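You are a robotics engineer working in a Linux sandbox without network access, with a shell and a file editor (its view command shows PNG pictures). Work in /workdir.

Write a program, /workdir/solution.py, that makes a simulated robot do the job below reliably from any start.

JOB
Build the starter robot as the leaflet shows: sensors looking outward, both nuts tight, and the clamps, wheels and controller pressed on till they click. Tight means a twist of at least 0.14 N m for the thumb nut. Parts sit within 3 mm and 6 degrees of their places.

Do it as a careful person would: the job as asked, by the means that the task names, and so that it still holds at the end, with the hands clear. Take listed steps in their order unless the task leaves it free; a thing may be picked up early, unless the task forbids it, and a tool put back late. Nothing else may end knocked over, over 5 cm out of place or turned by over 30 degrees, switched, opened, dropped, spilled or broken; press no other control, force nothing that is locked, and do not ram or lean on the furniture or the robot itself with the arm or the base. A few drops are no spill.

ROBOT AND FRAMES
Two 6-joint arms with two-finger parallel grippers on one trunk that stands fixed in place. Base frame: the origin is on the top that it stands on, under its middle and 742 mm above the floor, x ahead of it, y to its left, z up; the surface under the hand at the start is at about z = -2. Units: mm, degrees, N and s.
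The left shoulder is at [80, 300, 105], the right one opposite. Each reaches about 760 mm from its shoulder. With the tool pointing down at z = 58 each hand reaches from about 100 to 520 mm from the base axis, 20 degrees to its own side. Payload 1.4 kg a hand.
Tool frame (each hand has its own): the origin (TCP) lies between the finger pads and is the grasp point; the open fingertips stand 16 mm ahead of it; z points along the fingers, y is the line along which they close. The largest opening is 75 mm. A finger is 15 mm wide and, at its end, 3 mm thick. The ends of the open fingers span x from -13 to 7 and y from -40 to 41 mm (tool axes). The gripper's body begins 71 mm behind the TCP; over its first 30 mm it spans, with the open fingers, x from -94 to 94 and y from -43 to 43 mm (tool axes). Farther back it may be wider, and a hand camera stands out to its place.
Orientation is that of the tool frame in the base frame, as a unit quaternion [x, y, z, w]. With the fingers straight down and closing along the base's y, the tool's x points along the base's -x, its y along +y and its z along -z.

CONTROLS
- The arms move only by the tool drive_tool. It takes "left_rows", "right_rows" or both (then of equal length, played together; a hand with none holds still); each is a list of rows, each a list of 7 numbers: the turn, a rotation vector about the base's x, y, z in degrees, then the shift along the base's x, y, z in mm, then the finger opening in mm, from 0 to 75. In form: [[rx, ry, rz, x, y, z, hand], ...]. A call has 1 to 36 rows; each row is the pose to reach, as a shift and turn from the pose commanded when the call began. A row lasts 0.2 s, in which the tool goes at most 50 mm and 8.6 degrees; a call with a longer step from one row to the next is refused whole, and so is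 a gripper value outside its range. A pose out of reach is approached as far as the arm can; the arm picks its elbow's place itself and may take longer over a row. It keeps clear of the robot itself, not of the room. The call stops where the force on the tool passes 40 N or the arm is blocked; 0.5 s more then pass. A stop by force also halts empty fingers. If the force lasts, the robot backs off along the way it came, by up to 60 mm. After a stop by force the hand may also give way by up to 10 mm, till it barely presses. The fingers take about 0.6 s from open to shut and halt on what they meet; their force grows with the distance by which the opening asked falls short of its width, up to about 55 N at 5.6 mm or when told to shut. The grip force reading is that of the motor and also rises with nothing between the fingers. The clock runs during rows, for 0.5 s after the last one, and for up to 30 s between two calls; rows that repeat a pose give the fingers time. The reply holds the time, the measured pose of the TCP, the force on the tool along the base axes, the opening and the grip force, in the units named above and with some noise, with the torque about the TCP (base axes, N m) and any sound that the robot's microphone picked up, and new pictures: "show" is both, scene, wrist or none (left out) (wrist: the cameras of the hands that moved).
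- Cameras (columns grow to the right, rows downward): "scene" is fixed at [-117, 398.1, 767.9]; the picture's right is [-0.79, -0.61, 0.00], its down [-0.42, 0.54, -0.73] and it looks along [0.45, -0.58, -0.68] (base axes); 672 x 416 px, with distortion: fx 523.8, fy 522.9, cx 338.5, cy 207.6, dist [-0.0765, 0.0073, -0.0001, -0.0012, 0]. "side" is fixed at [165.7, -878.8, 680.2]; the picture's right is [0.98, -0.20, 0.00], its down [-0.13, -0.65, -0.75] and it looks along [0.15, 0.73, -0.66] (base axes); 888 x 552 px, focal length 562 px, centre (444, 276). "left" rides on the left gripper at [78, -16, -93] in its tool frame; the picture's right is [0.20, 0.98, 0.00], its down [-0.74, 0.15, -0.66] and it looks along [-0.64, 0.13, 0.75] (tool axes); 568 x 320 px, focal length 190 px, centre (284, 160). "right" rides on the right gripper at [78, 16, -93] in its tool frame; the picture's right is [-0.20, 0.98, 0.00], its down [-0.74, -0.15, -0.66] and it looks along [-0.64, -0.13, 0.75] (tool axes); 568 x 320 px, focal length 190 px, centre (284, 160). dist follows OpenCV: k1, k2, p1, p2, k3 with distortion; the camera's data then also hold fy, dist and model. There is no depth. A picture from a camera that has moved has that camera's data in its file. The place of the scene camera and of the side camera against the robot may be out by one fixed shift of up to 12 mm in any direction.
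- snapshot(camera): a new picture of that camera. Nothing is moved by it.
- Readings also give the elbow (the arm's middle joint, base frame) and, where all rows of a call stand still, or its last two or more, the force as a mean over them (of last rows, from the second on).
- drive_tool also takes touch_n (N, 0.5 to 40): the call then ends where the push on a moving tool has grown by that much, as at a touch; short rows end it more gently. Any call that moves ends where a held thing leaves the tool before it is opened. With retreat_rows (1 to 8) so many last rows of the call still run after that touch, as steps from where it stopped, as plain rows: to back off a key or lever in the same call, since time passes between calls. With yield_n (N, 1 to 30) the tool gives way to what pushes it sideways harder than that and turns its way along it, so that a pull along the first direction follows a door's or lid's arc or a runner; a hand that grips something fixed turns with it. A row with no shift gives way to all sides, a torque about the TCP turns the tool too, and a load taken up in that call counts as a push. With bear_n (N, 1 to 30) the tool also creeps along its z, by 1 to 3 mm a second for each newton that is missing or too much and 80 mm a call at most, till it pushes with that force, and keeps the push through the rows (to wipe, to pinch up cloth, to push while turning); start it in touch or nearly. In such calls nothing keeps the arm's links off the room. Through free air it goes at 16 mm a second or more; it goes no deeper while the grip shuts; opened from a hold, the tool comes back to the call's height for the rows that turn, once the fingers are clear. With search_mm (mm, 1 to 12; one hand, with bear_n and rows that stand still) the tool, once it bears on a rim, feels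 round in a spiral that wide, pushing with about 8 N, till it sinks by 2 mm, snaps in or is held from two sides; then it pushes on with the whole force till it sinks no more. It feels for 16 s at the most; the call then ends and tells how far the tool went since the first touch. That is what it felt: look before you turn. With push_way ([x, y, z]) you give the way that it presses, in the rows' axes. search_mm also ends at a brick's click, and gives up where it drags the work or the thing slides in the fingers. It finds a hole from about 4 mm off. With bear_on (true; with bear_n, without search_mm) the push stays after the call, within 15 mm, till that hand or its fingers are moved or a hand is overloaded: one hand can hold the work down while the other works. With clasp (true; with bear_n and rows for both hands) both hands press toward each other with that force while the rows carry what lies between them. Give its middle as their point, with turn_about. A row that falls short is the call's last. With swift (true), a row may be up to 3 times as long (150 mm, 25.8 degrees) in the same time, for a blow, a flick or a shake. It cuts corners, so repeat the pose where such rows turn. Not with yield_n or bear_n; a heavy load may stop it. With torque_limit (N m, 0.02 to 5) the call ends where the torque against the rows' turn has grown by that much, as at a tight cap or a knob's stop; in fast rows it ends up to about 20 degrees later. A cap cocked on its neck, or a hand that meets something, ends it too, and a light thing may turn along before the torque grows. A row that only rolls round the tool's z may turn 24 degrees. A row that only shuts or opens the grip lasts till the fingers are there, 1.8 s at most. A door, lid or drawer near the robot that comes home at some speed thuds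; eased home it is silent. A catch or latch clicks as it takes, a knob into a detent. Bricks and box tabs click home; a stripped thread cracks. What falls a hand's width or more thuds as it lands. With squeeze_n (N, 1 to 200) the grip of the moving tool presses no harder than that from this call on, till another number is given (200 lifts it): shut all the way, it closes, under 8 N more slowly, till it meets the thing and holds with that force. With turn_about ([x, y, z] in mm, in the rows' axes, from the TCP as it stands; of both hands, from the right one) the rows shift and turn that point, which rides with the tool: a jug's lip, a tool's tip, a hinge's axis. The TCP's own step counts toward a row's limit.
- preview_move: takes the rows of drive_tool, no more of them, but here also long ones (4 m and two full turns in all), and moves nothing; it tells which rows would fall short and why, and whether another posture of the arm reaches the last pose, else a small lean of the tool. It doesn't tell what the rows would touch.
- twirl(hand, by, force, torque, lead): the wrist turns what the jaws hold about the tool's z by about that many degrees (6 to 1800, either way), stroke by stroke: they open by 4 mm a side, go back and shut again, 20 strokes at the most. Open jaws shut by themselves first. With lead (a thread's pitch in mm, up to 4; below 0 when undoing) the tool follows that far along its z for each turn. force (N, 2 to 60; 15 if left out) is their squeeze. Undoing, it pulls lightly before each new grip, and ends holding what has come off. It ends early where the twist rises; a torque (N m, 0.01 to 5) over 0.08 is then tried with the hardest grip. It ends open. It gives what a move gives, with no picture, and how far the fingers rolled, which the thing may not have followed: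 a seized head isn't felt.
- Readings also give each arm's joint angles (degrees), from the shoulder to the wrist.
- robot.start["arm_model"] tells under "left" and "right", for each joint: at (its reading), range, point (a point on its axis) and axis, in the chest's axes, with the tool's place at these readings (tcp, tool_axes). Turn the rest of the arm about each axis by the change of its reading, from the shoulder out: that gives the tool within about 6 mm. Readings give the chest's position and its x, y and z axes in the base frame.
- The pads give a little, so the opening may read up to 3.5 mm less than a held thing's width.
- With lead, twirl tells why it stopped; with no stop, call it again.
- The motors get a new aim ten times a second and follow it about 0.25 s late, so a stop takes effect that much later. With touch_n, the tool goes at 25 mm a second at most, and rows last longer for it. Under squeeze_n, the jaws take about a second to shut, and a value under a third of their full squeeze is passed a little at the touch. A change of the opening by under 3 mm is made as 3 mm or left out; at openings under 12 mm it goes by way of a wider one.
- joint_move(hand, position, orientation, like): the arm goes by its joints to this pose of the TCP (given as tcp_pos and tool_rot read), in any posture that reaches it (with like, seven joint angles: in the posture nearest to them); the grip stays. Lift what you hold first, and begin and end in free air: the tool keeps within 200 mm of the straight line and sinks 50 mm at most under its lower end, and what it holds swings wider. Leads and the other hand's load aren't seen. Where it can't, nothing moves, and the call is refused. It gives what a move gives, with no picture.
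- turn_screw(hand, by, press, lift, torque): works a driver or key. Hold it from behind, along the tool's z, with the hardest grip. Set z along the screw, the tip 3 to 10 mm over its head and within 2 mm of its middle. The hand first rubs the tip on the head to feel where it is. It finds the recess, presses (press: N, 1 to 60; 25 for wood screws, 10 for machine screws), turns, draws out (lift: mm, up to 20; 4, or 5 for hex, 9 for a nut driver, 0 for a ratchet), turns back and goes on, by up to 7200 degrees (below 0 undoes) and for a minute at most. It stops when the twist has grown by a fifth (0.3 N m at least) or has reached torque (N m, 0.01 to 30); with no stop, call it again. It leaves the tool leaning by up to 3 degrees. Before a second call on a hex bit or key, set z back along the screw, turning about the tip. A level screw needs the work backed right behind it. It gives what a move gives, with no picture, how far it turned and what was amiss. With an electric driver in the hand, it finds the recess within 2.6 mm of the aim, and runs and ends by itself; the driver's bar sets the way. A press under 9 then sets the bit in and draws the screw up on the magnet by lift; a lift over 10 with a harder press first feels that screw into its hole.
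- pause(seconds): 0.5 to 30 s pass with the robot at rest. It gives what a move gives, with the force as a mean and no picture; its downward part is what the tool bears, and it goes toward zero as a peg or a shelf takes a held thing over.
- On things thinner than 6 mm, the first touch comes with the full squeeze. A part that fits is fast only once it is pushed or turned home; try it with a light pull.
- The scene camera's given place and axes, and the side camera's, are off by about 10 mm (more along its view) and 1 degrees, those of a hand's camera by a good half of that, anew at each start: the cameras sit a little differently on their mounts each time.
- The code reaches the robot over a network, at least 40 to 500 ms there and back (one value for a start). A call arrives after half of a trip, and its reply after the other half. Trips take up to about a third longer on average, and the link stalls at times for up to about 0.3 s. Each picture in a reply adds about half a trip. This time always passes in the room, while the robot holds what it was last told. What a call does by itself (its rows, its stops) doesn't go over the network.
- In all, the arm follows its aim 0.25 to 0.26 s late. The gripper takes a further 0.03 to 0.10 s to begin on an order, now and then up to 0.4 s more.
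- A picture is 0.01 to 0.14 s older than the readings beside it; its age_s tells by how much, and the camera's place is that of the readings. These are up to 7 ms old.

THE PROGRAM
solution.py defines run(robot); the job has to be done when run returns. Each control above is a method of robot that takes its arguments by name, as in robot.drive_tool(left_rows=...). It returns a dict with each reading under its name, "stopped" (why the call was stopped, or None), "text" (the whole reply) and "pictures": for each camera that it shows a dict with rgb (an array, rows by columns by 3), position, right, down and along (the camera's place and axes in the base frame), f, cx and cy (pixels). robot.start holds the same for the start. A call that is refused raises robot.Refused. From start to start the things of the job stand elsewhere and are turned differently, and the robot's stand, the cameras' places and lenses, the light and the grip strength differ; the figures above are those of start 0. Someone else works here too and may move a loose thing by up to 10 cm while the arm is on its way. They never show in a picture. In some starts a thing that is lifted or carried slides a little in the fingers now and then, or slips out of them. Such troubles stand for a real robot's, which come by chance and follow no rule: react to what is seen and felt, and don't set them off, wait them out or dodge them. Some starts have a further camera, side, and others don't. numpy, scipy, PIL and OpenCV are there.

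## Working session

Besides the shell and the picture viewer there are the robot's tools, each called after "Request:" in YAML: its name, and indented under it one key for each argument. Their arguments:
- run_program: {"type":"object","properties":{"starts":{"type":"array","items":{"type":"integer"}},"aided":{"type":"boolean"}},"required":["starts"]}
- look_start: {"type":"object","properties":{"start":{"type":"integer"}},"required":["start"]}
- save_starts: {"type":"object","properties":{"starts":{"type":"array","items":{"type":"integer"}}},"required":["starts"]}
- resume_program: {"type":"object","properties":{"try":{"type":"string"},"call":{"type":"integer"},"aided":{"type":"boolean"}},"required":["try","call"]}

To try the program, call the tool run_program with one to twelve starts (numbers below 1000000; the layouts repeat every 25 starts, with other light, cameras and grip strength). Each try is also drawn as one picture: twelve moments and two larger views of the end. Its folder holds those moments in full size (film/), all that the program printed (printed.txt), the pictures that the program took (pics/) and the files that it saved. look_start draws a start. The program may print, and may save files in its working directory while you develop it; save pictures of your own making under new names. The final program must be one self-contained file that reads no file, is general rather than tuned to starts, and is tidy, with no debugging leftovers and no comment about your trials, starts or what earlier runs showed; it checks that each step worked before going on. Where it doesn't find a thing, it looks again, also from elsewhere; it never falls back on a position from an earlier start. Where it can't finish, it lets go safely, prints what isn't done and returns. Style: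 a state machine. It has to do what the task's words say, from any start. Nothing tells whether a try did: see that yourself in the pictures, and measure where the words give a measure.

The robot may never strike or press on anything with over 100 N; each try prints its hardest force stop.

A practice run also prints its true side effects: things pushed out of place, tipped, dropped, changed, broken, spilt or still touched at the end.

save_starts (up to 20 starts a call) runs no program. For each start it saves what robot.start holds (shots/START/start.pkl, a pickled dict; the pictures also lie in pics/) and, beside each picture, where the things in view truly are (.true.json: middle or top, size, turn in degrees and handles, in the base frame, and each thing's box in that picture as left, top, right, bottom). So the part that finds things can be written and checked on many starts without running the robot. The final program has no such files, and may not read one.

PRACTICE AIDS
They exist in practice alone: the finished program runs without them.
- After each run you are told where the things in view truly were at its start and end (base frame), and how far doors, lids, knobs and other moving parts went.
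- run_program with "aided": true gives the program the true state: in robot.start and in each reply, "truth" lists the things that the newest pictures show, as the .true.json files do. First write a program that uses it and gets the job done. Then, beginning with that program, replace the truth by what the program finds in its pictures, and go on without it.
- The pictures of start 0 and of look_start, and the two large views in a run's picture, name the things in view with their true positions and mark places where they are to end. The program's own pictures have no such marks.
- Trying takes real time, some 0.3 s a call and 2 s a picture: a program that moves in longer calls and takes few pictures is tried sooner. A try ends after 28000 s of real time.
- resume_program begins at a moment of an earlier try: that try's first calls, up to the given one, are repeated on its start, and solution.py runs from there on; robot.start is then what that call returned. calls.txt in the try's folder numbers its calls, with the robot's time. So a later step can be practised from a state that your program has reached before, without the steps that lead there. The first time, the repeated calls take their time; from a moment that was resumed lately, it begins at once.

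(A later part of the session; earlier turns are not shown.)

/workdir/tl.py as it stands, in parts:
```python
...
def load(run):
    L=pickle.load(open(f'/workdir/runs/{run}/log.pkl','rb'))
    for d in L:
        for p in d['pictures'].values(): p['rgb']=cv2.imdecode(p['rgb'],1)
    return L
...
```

```bash
cd /workdir && cat src/h_room.py; sed -n 95,161p src/a_geometry.py
```

```text
# ------------------------------------------------------------------ the room that the arms have

HAND_HULL = Solid([box((-92, 13), (-50, 50), (-110, -55), DARK), box((-88, -55), (-45, 45), (-60, -45), DARK),
                   box((55, 97), (-36, 36), (-130, -82), DARK), rod(-44, 0, 36, (-250, -110), DARK, 8)])
HAND_POINTS = HAND_HULL.skeleton(12)
HAND = Kind("hand", 0, Solid(HAND_HULL.pieces + fingers(0).pieces))
LINK = Kind("link", 0, Solid([rod(0, 0, 55, (-45, 45), DARK, 8)]))
FIXTURES = Solid([rod(0, 0, 54, (-9, 52), DARK), rod(0, 0, 43, (52, 108), DARK), rod(-5, 0, 28, (108, 700), DARK),
                  *[rod(*BASE[hand][:2], radius, heights, DARK) for hand in HANDS for radius, heights in ((42, (0, 60)), (55, (60, 170)))]])
FOOTED = Solid(FIXTURES.pieces + [box((14, 106), (BASE[hand][1] - 108, BASE[hand][1] + 108), (-5, 4), DARK) for hand in HANDS])
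AMPLE, FAR = 22.0, 33.0
WALLS = np.array([610.0, 200.0])
INWARD = {"left": -1, "right": 1}
DRAWN_IN, TUCKED = (0, 102, 80), (-10, 121, 81)
SCATTER = np.array([18, 15, 15, 12, 8, 30])


def folded(swing, fold=TUCKED, roll=0.0):
    """The posture in which the shoulder, elbow and wrist take this fold."""
    return np.r_[swing, fold, 0, np.clip(roll, -45, 45)]


def link_points(hand, joints):
    """Points along the middle of an arm, from its shoulder by way of its wrist motor to its camera."""
    frames = joint_frames(hand, joints)
    marks = [*(frame[:3, 3] for frame in frames[1:4]), *carry(frames[4], [(-50, 0, 0), (0, 0, 0)]),
             *carry(frames[-1], [(-50, 0, -70), (0, 0, -25), (55, 0, -95)])]
    return np.vstack([np.linspace(a, b, int(length(b - a) / 35) + 2) for a, b in zip(marks, marks[1:])])


@functools.lru_cache(maxsize=None)
def finger_shape(gap):
    solid = fingers(gap, padded=True)
    return solid, solid.skeleton(3)


def gap_between(one, other, pose):
    """The distance between two (solid, points) pairs, the other at pose in the frame of the one."""
    if length(carry(pose, other[0].middle) - one[0].middle) > one[0].radius + other[0].radius + FAR:
        return FAR
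    return min(one[0].distance(carry(pose, other[1]), FAR), other[0].distance(carry(inv(pose), one[1]), FAR))


def paced(postures, spares):
    """Some of the closely spaced postures of a leg: more of them near its ends and where there is little room."""
    index = 0
    while index < len(postures):
        index += int(np.clip(min(min(spares[index:index + 6]) / 5, 1 + index, (len(postures) - index + 1) / 2), 1, 4))
        yield postures[index - 1]


class Room:
    """The arms and the things, and the free ways among them."""

    def __init__(self, robot):
        self.robot, self.world, self.things, self.clicked = robot, World(), [], False
        self.setbacks, self.slides, self.leeway, self.dice = 0, 0, 0, np.random.default_rng(0)
        self.arms = [Arm(hand, self.world, self.call) for hand in HANDS]
        self.take_in(robot.start)

    def take_in(self, reply):
        for arm in self.arms:
            arm.read(reply)
        self.clicked |= bool(re.search("click|snap", str(reply.get("heard"))))
        for arm in self.arms:
            if arm.held and arm.gap < min(arm.grasp.pinch.width - 5, 6):
                raise Lost(arm.held)
        return reply

    def call(self, control, **arguments):
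        try:
            return self.take_in(getattr(self.robot, control)(**arguments))
        except self.robot.Refused as refusal:
            raise Trouble(f"{control} was refused: {refusal}")

    def other(self, arm):
        return self.arms[arm is self.arms[0]]

    def holder(self, thing):
        return next((arm for arm in self.arms if arm.held is thing), None)

    def pose(self, thing):
        arm = self.holder(thing)
        return (arm.tool if arm else self.world.pose(thing.place)) @ thing.offset

    def add(self, kind, rest, pose, spread):
        thing = Thing(kind, self.world.new_place(), rest)
        self.world.put(thing.place, pose @ inv(rest), spread)
        self.things.append(thing)
        return thing

    def obstacles(self, *ignored):
        """The kinds and poses of the things that lie about, and of an arm that is at work."""
        obstacles = [(thing.kind, self.pose(thing)) for thing in self.things if thing not in ignored and not self.holder(thing)]
        obstacles += [(kind, pose @ shift(x, -self.leeway)) for kind, pose in obstacles
                      for x in (-self.leeway, self.leeway) if x and kind.name == "leaflet"]
        for arm in self.arms:
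            if arm.busy and arm not in ignored:
                obstacles += [(HAND, arm.tool)] + [(LINK, shift(*point)) for point in link_points(arm.hand, arm.joints)[:-11:2]]
        return obstacles

    def clearance(self, arm, tool, gap, obstacles, load=None):
        """How many mm the arm has to spare with its tool at this pose; the fingers need none, the rest some."""
        table, back, hand, tips = self.world.table, inv(tool), (HAND_HULL, HAND_POINTS), finger_shape(round(gap))
        hull = carry(tool, HAND_POINTS)
        spare = [AMPLE, carry(tool, tips[0].corners)[:, 2].min() - table, hull[:, 2].min() - table - 3,
                 FIXTURES.distance(np.vstack([hull, carry(tool, tips[0].corners)]), FAR) - 6 + 3 * self.setbacks]
        if load:
            spare.append(carry(tool @ load.offset, load.kind.solid.corners)[:, 2].min() - table)
        for kind, pose in obstacles:
            shape, tall = (kind.solid, kind.skeleton), kind.name == "leaflet"
            spare += [gap_between(tips, shape, back @ pose) - 8 * tall, gap_between(hand, shape, back @ pose) - 3 - 8 * tall]
            if tall:
                links = carry(inv(pose), link_points(arm.hand, inverse(arm.hand, tool))[7:-8])
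                wall = min((WALLS - links[:, :2]).min() - 45, (WALLS - carry(inv(pose), hull)[:, :2]).min() - 15)
                spare += [kind.solid.distance(links, 80) - 50, max(wall, wall / 3)]
            if load:
                spare.append(gap_between((load.kind.solid, load.kind.skeleton), shape, inv(load.offset) @ back @ pose))
        return min(spare)

    def raised(self, arm, joints, height):
        """The posture with the tool lifted to this height."""
        pose = forward(arm.hand, joints)
        return np.clip(inverse(arm.hand, shift(z=max(height - pose[2, 3], 0)) @ pose), LOWEST + 4, HIGHEST - 4)

    def detours(self, arm, start, goal):
        """Ever more roundabout lists of postures to pass between two others."""
        yield []
        for drawn_in in ([], *([folded(joints[0], fold, joints[5]) for joints in (start, goal)] for fold in (DRAWN_IN, TUCKED))):
            for height in (85, 110, 140):
                yield [self.raised(arm, start, height), *drawn_in, self.raised(arm, goal, height)]
        for _ in range(200):
            yield [self.raised(arm, joints + (folded(joints[0]) - joints) * self.dice.random() + self.dice.normal(0, SCATTER), 100)
                   for joints in (start, goal)]

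    def route(self, arm, goal, gap):
        """Postures that lead to the posture goal through free air, with more room the farther they are from the two ends."""
        start, obstacles, ways = arm.joints, self.obstacles(arm), []

        def spare(joints):
            return self.clearance(arm, self.world.tool(arm.hand, joints), gap, obstacles, arm.held)

        ends = np.array([forward(arm.hand, joints)[:3, 3] for joints in (start, goal)])
        least = np.array([spare(start), spare(goal)]) - 1
        floor = min(8, *least) - self.setbacks
        for detour in self.detours(arm, start, goal):
            legs = [postures_between(arm.hand, a, b, 11) for a, b in itertools.pairwise([start, *detour, goal])]
            postures = np.vstack(legs)
            spares = list(itertools.takewhile(lambda room: room >= floor, map(spare, postures)))
            if len(spares) == len(postures):
                away = np.array([length(ends - forward(arm.hand, joints)[:3, 3]) for joints in postures])
                wished = np.minimum(least + away / 2, np.maximum(least, 0) + away / 5).min(1).clip(max=18)
                shares = np.split(spares, np.cumsum([len(leg) for leg in legs]))
                ways.append(((wished - spares).max(), [joints for leg in zip(legs, shares) for joints in paced(*leg)]))
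                ways.sort(key=lambda way: way[0])
                if ways[0][0] < len(ways):
                    break
        if not ways:
            raise Trouble(f"the {arm.hand} arm has no free way")
        return ways[0][1] + [goal]

    def travel(self, arm, goal, opening=None, **options):
        """Takes the arm to the posture goal; the other arm first gets out of its way, unless it is at work."""
        postures = self.route(arm, goal, max(arm.gap, opening or 0))
        if not self.other(arm).busy:
            self.make_way(self.other(arm), np.vstack([link_points(arm.hand, joints) for joints in postures]))
        return self.follow(arm, postures, opening, **options)

    def make_way(self, arm, swept):
        """Folds the arm and swings it aside if it is near these points."""
        def distance(joints):
            return length(link_points(arm.hand, joints)[:, None] - swept).min()

        aside = [folded(swing * INWARD[arm.hand], fold) for fold in (TUCKED, DRAWN_IN) for swing in sorted(range(-120, 106, 15), key=abs)]
        for joints in sorted([arm.joints, *aside], key=lambda joints: -min(distance(joints), 215)):
            if distance(joints) > 180 and joints is arm.joints:
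                return
            if distance(joints) > 180 and self.clearance(arm, self.world.tool(arm.hand, joints), arm.gap, self.obstacles(arm)) > 5:
                with contextlib.suppress(Trouble):
                    self.follow(arm, self.route(arm, joints, arm.gap))
                    return
        raise Trouble(f"the {arm.hand} arm cannot get out of the way")

    def follow(self, arm, postures, opening=None, **options):
        """Plays the postures, and goes on after a row that fell a little short."""
        goal = postures[-1]
        for _ in range(5):
            reply = arm.play(postures + [goal] * ("show" in options), opening, **options)
            misses = np.abs(np.subtract(postures, arm.joints)).max(1)
            if reply["stopped"] or "meet" in reply["text"]:
                break
            if misses[-1] < 5 or length(apart(forward(arm.hand, arm.joints), forward(arm.hand, goal))) < 12:
                arm.free_lag = arm.lag
                return reply
            postures = postures[misses.argmin() + 1:] or [goal]
        raise Trouble(f"the {arm.hand} arm did not arrive")



# ------------------------------------------------------------------ arm kinematics

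BASE = {"left": np.array([60.0, 300.0, 105.0]), "right": np.array([60.0, -300.0, 105.0])}
LINKS = ((0, 0, 0), (20, 0, 0), (0, 0, 264), (-60, 0, 245), (0, 0, 74.05), (0, 0, 0))
AXES = (2, 1, 1, 1, 0, 2)
FLANGE = np.array([44.0, 0.0, 166.3])
LOWEST = np.array([-148.0, -88, 14, -88, -88, -118])
HIGHEST = np.array([148.0, 118, 158, 88, 88, 118])


def joint_frames(hand, joints):
    """The frames of the six joints and of the tool."""
    pose, frames = shift(*BASE[hand]), []
    for link, axis, angle in zip(LINKS, AXES, joints):
        pose = pose @ shift(*link) @ turn(*(np.eye(3)[axis] * angle))
        frames.append(pose)
    return frames + [pose @ shift(*FLANGE)]


def forward(hand, joints):
    return joint_frames(hand, joints)[-1]


def inverse(hand, pose):
    """The joint angles for one or many tool poses; beyond the reach the elbow's angle falls under its range."""
    x, y, z = np.moveaxis(pose[..., :3, 3] - pose[..., :3, :3] @ FLANGE - BASE[hand], -1, 0)
    swing = np.arctan2(y, x)
    cos, sin = np.cos(swing)[..., None], np.sin(swing)[..., None]
    ahead, aside = cos * pose[..., 0, :3] + sin * pose[..., 1, :3], cos * pose[..., 1, :3] - sin * pose[..., 0, :3]
    pitch = np.arctan2(ahead[..., 2], pose[..., 2, 2]) % (2 * np.pi)
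    side = -np.arcsin(np.clip(aside[..., 2], -1, 1))
    roll = np.arctan2(aside[..., 0], aside[..., 1])
    out = np.hypot(x, y) - LINKS[1][0] - LINKS[4][2] * np.sin(pitch)
    up = z - LINKS[4][2] * np.cos(pitch)
    upper, fore = LINKS[2][2], np.hypot(LINKS[3][0], LINKS[3][2])
    cosine = (out ** 2 + up ** 2 - upper ** 2 - fore ** 2) / (2 * upper * fore)
    bend = np.arccos(np.clip(cosine, -1, 1))
    shoulder = np.arctan2(out, up) - np.arctan2(fore * np.sin(bend), upper + fore * np.cos(bend))
    elbow = bend - np.arctan2(LINKS[3][0], LINKS[3][2]) - np.maximum(cosine - 1, 0)
    return np.stack([swing, shoulder, elbow, pitch - shoulder - elbow, side, roll], -1) / RAD


def gravity_torques(frames):
    """Roughly what the arm's weight puts on each joint, in N m."""
    masses = ((1, 1.3, (frames[1][:3, 3] + frames[2][:3, 3]) / 2), (2, 1.0, (frames[2][:3, 3] + frames[3][:3, 3]) / 2),
              (3, 0.8, frames[4][:3, 3]), (5, 0.8, carry(frames[5], (10, 0, 70))))
    torques = np.zeros(6)
    for index, (frame, axis) in enumerate(zip(frames, AXES)):
        moment = sum(mass * (place - frame[:3, 3]) for link, mass, place in masses if link >= index)
        torques[index] = 0.00981 * (moment[0] * frame[1, axis] - moment[1] * frame[0, axis])
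    return torques


def joint_room(joints):
    """How many degrees the joint nearest to its end has left."""
    return np.minimum(joints - LOWEST, HIGHEST - joints).min(-1)


def postures_between(hand, start, goal, pace):
    """Postures evenly spaced in the joints, so that the tool goes about pace mm from one to the next."""
    poses = [forward(hand, joints) for joints in np.linspace(start, goal, 7)]
    steps = np.array([to_step(inv(a) @ b) for a, b in zip(poses, poses[1:])])
    count = int(6 * max(length(steps[:, 3:]).max(), 5.8 * length(steps[:, :3]).max()) / pace) + 1
    return list(np.linspace(start, goal, count + 1)[1:])
```

```bash
cd /workdir && ls shots | wc -l; ls shots/4/pics; cat > t_far.py <<'E'
import json,glob,numpy as np,sys
def things(s):
    out={}
    for f in glob.glob(f'shots/{s}/pics/*.true.json'):
        j=json.load(open(f)); j=j if isinstance(j,list) else j.get('things',j)
        for t in j: out[(t['name'],tuple(t.get('centre',t.get('top',[0,0,0]))))]=t
    return out
S=sorted(int(s.split('/')[1]) for s in glob.glob('shots/*'))
for lay in range(25):
  row=[]
  for s in [s for s in S if s%25==lay]:
    r=sorted([(min(np.hypot(c[0]-60,c[1]-y) for y in (300,-300)),n.split()[-1]) for (n,c) in things(s) if 'leaflet' not in n])
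    row.append(f"{s}: "+' '.join(f'{n}{d:.0f}' for d,n in r if d>615 or d<140))
  print(' | '.join(row))
E
python3 t_far.py
```

```text
57
000_left.json
000_left.png
000_left.true.json
000_right.json
000_right.png
000_right.true.json
000_scene.json
000_scene.png
000_scene.true.json
000_side.json
000_side.png
000_side.true.json
0:  | 25: 
1:  | 26: 
2:  | 27: 
3:  | 28: 
4: spacer681 | 29: spacer681 | 500004: spacer681
5: motor99 | 30: motor99
6: wheel118 | 31: wheel118
7: spacer650 spacer676 sensor754 clamp803 nut832 sensor880 sensor883 | 32:  | 57:  | 82: spacer650 spacer676 sensor754 clamp803 nut832 sensor880 sensor883 | 1007: spacer650 spacer676 sensor754 clamp803 nut832 sensor880 sensor883
8:  | 33: 
9: spacer137 board649 motor663 clamp692 wheel715 spacer751 | 34: wheel109 | 1009: wheel109
10:  | 35: 
11: spacer127 | 36: clamp127
12: motor123 | 37: nut700
13:  | 38: 
14: spacer637 sensor703 | 39: motor137 | 500014: motor137
15:  | 40: 
16:  | 41: wheel137
17: sensor130 | 42: sensor130
18:  | 43: 
19:  | 44: 
20:  | 45: 
21:  | 46: 
22:  | 47: 
23: battery117 nut118 | 48: 
24: wheel656 clamp692 battery706 | 49: wheel656 clamp692 battery706 | 500024: wheel656 clamp692 battery706
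```

```bash
cd /workdir && grep -h "TROUBLE" runs/03[3-9]*/dbg.txt runs/04*/dbg.txt | sed 's/^[0-9]* //; s/, [0-9]*)/)/g' | sort | uniq -c | sort -rn | cut -c1-190; grep -h "heard" runs/03*/dbg.txt runs/04*/dbg.txt | sed 's/^[0-9]* *//' | cut -c1-80 | sort | uniq -c | sort -rn | head; grep -c picked runs/039*/dbg.txt runs/04*/dbg.txt | tr '\n' ' '; cat src/ib_survey.py | sed -n 1,130p
```

```text
     18 TROUBLE Lost('the controller is not where it was') [('take'), ('pick')]
     12 TROUBLE Trouble('the controller is not fast') [('fasten')]
     12 TROUBLE Trouble('no controller can be brought to its place') [('choose'), ('plan')]
      8 TROUBLE Trouble('the battery does not go in') [('deliver'), ('fit')]
      7 TROUBLE no motor can be brought to its place [('choose'), ('plan')]
      6 TROUBLE the clamp does not go in [('deliver'), ('fit')]
      6 TROUBLE Trouble('no sensor can be brought to its place') [('choose'), ('plan')]
      5 TROUBLE Trouble('the clamp is not fast') [('fasten')]
      5 TROUBLE Lost('the chassis is not where it was') [('fasten'), ('screw_down'), ('straddle'), ('watch')]
      5 TROUBLE Awkward('the two hands have no room at the nut') [('fasten'), ('screw_down')]
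      4 TROUBLE the motor is not fast [('fasten')]
      4 TROUBLE no clamp was found [('seek_part')]
      4 TROUBLE Trouble('the wheel does not go in') [('deliver'), ('fit')]
      4 TROUBLE Trouble('the left arm cannot get out of the way') [('fasten'), ('screw_down'), ('straddle'), ('travel')]
      4 TROUBLE Lost('the controller is not where it was') [('take'), ('pick'), ('straddle'), ('watch')]
      3 TROUBLE the right arm has no free way [('take'), ('pick'), ('straddle'), ('travel')]
      3 TROUBLE the right arm cannot get out of the way [('take'), ('pick'), ('straddle'), ('travel')]
      3 TROUBLE something is in the way of the wheel [('deliver'), ('fit'), ('line_up')]
      3 TROUBLE no nut was found [('seek_part')]
      3 TROUBLE Trouble('the chassis was not found') [('seek_chassis')]
      3 TROUBLE Lost('the spacer is not where it was') [('take'), ('pick'), ('straddle'), ('watch')]
      3 TROUBLE Lost('the clamp is not where it was') [('take'), ('pick'), ('straddle'), ('watch')]
      2 TROUBLE the two hands have no room at the nut [('fasten'), ('screw_down')]
      2 TROUBLE the nut is not where it was [('fasten'), ('screw_down'), ('twist')]
      2 TROUBLE the clamp is not fast [('fasten')]
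      2 TROUBLE the chassis was not found [('seek_chassis')]
      2 TROUBLE the chassis is not where it was [('fasten'), ('press_again'), ('straddle'), ('watch')]
      2 TROUBLE the chassis is not where it was [('deliver'), ('fit'), ('watch')]
      2 TROUBLE no clamp can be brought to its place [('choose'), ('plan')]
      2 TROUBLE Trouble('the motor is not fast') [('fasten')]
      2 TROUBLE Trouble('the controller does not go in') [('deliver'), ('fit')]
      2 TROUBLE Lost('the clamp is not where it was') [('deliver'), ('set_down'), ('watch')]
      1 TROUBLE the motor is not where it was [('take'), ('pick'), ('straddle'), ('watch')]
      1 TROUBLE the fingers missed the nut [('fasten'), ('screw_down'), ('twist')]
      1 TROUBLE the clamp is not where it was [('take'), ('pick')]
      1 TROUBLE the chassis is not where it was [('fasten'), ('screw_down'), ('straddle'), ('watch')]
      1 TROUBLE the chassis is not where it was [('deliver'), ('fit'), ('line_up'), ('watch')]
      1 TROUBLE Trouble('the spacer does not go in') [('deliver'), ('fit')]
      1 TROUBLE Trouble('the left arm cannot get out of the way') [('take'), ('pick'), ('straddle'), ('travel')]
      1 TROUBLE Trouble('the chassis gave way') [('fasten'), ('screw_down'), ('turn_back')]
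      1 TROUBLE Trouble('something keeps the fingers from the spacer') [('take'), ('pick'), ('straddle')]
      1 TROUBLE Trouble('something keeps the fingers from the clamp') [('take'), ('pick'), ('straddle')]
      1 TROUBLE Trouble('no wheel was found') [('seek_part')]
      1 TROUBLE Lost('the wheel is not where it was') [('take_out'), ('pick'), ('straddle'), ('watch')]
      1 TROUBLE Lost('the chassis is not where it was') [('fasten'), ('press_again'), ('straddle'), ('watch')]
      1 TROUBLE Lost('the chassis is not where it was') [('deliver'), ('fit'), ('watch')]
      1 TROUBLE Lost('the chassis is not where it was') [('deliver'), ('fit'), ('line_up'), ('watch')]
      1 TROUBLE Awkward('no hand gets at the place of the wheel') [('choose'), ('plan')]
      1 TROUBLE Awkward('no hand gets at the axle') [('fasten'), ('squeeze_on'), ('stance_at')]
     21 > heard: snap
runs/039_start0/dbg.txt:4 runs/039_start12/dbg.txt:0 runs/039_start15/dbg.txt:5 runs/039_start19/dbg.txt:10 runs/039_start2/dbg.txt:0 runs/039_start3/dbg.txt:14 runs/039_start6/dbg.txt:3 runs/039_start8/dbg.txt:4 runs/040_start0/dbg.txt:13 runs/040_start1/dbg.txt:10 runs/040_start10/dbg.txt:9 runs/040_start12/dbg.txt:22 runs/040_start15/dbg.txt:5 runs/040_start16/dbg.txt:11 runs/040_start2/dbg.txt:5 runs/040_start20/dbg.txt:3 runs/040_start22/dbg.txt:12 runs/040_start5/dbg.txt:8 runs/040_start6/dbg.txt:2 runs/040_start8/dbg.txt:10 runs/041_start6/dbg.txt:0 runs/042_start1/dbg.txt:7 runs/042_start10/dbg.txt:7 runs/042_start16/dbg.txt:6 runs/042_start3/dbg.txt:6 # ------------------------------------------------------------------ looking over the table

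CELLS = np.mgrid[-90:900:25, -750:751:25, 10:11].reshape(3, -1).T.astype(float)
NARROW = 14.0
CLEAR_FIND, LEAFLET_FOUND = 0.38, 150


def stated_camera(data):
    pose = shift(*data["position"])
    pose[:3, :3] = Rotation.from_matrix(np.c_[data["right"], data["down"], data["along"]]).as_matrix()
    return pose


def around(point, width):
    """A bell of height 1 over the cells of the table."""
    return np.exp(-0.5 * (length(CELLS[:, :2] - point[:2]) / width) ** 2)


class Surveyor(Watcher):
    def __init__(self, robot):
        super().__init__(robot)
        self.leaflet, self.unseen, self.upset, self.fitted = None, np.ones(len(CELLS)), set(), []
        self.odd, self.shown = np.zeros((2, len(CELLS)))
        self.views = [(arm, arm.joints, Picture(robot.start["pictures"][arm.hand])) for arm in self.arms]
        for arm, _, picture in self.views:
            self.find_mount(arm, [(picture, arm.gap, arm.camera[2, :3])])

    def middle(self, thing):
        return carry(self.pose(thing), thing.kind.solid.middle)

    def all_of(self, kind):
        return [thing for thing in self.things if thing.kind is kind]

    def loose(self, thing):
        return bool(thing.kind.colours) and not thing.seat and not self.holder(thing)

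    def forget(self, thing):
        """Drops what is known of a thing and of what is fitted on it, and draws the next looks to where it was."""
        self.unseen += 3 * around(self.middle(thing), 70)
        gone = [thing] + self.fitted * (thing.kind is KINDS["chassis"])
        self.things = [other for other in self.things if other not in gone]

    def unexplained(self):
        """For each cell of the table, how much of it doesn't look bare though no known thing is near."""
        outlines = np.vstack([carry(self.pose(thing), thing.kind.skeleton) for thing in self.things if not self.holder(thing)])
        return self.odd / (self.shown + 0.3) * (KDTree(outlines[:, :2]).query(CELLS[:, :2])[0] > 25)

    def hand_views(self):
        return [(picture, self.world.tool(arm.hand, joints) @ arm.mount) for arm, joints, picture in self.views]

    def locate_leaflet(self):
        """Finds the leaflet in the first pictures, or else with the arms tucked in and turned to and fro."""
        fixed = [data for camera, data in self.robot.start["pictures"].items() if camera not in HANDS]
        for swing in (None, 0, 35, -35, 70):
            for arm in self.arms * (swing is not None):
                goal = folded(self.views[HANDS.index(arm.hand)][1][0] + max(swing, 0) * INWARD[arm.hand], roll=swing)
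                reply = self.follow(arm, postures_between(arm.hand, arm.joints, goal, 30), NARROW, show="both")
                self.views.append((arm, arm.joints, Picture(reply["pictures"][arm.hand])))
                fixed[0] = reply["pictures"]["scene"]
            pose, score = find_leaflet([(Picture(data), stated_camera(data)) for data in fixed] + self.hand_views())
            if score > LEAFLET_FOUND:
                self.leaflet, self.leeway = self.add(KINDS["leaflet"], SAME, pose, 0), 45
                return
        raise Trouble("the leaflet was not found")

    def leave_leaflet(self, arm):
        """Takes a hand that starts near the leaflet straight away from its side or its face, and draws the arm in."""
        def spare(joints):
            return self.clearance(arm, self.world.tool(arm.hand, joints), arm.gap, self.obstacles())

        if spare(arm.joints) < 10:
            leaflet = self.pose(self.leaflet)
            along, back, _ = carry(inv(leaflet), arm.tool[:3, 3])
            away = leaflet[:3, :3] @ ((55 * np.sign(along), -8, 0) if back > 20 else (0, -50, 0))
            arm.move(shift(*away) @ arm.tool, 12, opening=NARROW)
            goal = max((folded(arm.joints[0], fold) for fold in (DRAWN_IN, TUCKED)), key=spare)
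            self.follow(arm, postures_between(arm.hand, arm.joints, goal, 25))

    def leaflet_shown(self, picture, camera):
        """How much of the leaflet's print a hand's camera has before it, above the fingers."""
        view = inv(camera) @ self.pose(self.leaflet) @ turn(x=60)
        points = carry(view, np.mgrid[-200:201:40, 20:300:40, 0:1].reshape(3, -1).T)
        shown = (points[:, 2] > 20) & picture.holds(picture.project(points)) & (points[:, 1] < np.abs(points[:, 0]))
        return shown @ np.clip(-unit(points) @ view[:3, 2], 0, 0.5)

    def refine_leaflet(self, leeway):
        """Fits the leaflet to the best views of it; from then on the arms give it this leeway."""
        views = sorted(self.hand_views(), key=lambda view: -self.leaflet_shown(*view))
        pose, score = find_leaflet(views[:7], self.pose(self.leaflet))
        if score > LEAFLET_FOUND:
            self.world.put(self.leaflet.place, pose, 0)
            self.leeway = min(self.leeway, leeway)
        log("leaflet", pose[:2, 3], round(yaw_of(pose)), round(score))

    def kit_area(self, points):
        """How likely a part is to lie at these points: the kit is spread in front of the leaflet and beside it."""
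        along, back, _ = np.moveaxis(carry(inv(self.pose(self.leaflet)), points), -1, 0)
        return (np.clip((590 - np.abs(along)) / 170, 0, 1) * np.clip((560 + back) / 160, 0, 1) *
                (back < np.where(np.abs(along) < 200, 20, 170)))

    def sharpness(self, arm, tool):
        """For each cell of the table, how well the hand's camera shows it from this pose, from 0 to 1."""
        picture, view, hand = self.views[HANDS.index(arm.hand)][2], inv(tool @ arm.mount), inv(arm.mount)
        points = carry(view, CELLS)
        seen = (points[:, 2] > 20) & picture.holds(picture.project(points), 22) & (length(points) < FARTHEST + 40)
        scene = [(fingers(NARROW + 10), hand), (fingers(0), hand), (housing(arm.hand, NARROW), hand), (FOOTED, view),
                 (LEAFLET, view @ self.pose(self.leaflet))]
        seen[seen] = render(scene, points[seen] / points[seen, 2:], np.zeros(3))[0] < 0
        return seen * np.clip((FARTHEST + 40 - length(points)) / 150, 0, 1)

    def viewpoints(self):
        """The poses from which the table can be looked at, each with its arm and what it shows of the table and of the leaflet."""
        found, obstacles = [], self.obstacles()
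        stances = [(reach, 105, 0, roll) for reach in (170, 250, 330, 410) for roll in (-100, -50, 0, 50, 100)]
        stances += [(reach, height, tilt, roll) for reach, height, tilt in ((490, 105, -15), (580, 105, -35)) for roll in (-80, -35, 0, 35, 80)]
        for arm, swing, (reach, height, tilt, roll) in itertools.product(self.arms, range(-75, 106, 15), stances):
            tool = (shift(*BASE[arm.hand][:2], height) @ turn(z=swing * INWARD[arm.hand]) @ shift(reach) @
                    turn(y=tilt) @ DOWN @ turn(z=roll))
            if (self.kit_area(tool[:3, 3]) > 0 and joint_room(arm.joints_for(tool)) > 2 and
                    self.clearance(arm, tool, NARROW, obstacles) > 12):
                found.append((arm, tool, np.r_[self.sharpness(arm, tool), self.leaflet_shown(self.views[0][2], tool @ arm.mount)]))
        return found

    def spot(self, arm, picture):
        """The clear finds of a picture, no two at one place, and the kinds looked for; doubtful ones draw the next looks."""
        chassis = KINDS["chassis"]
        built = [thing for thing in self.things if thing.seat or self.holder(thing) or thing is self.leaflet]
        built += self.all_of(chassis) * any(thing.seat for thing in built)
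        robot = [(FOOTED, inv(arm.camera)), (HAND.solid, inv(arm.camera) @ self.other(arm).tool)]
        view = Overhead(picture, arm.camera, self.world.table, self.scene(arm, built) + robot, self.kit_area)
```

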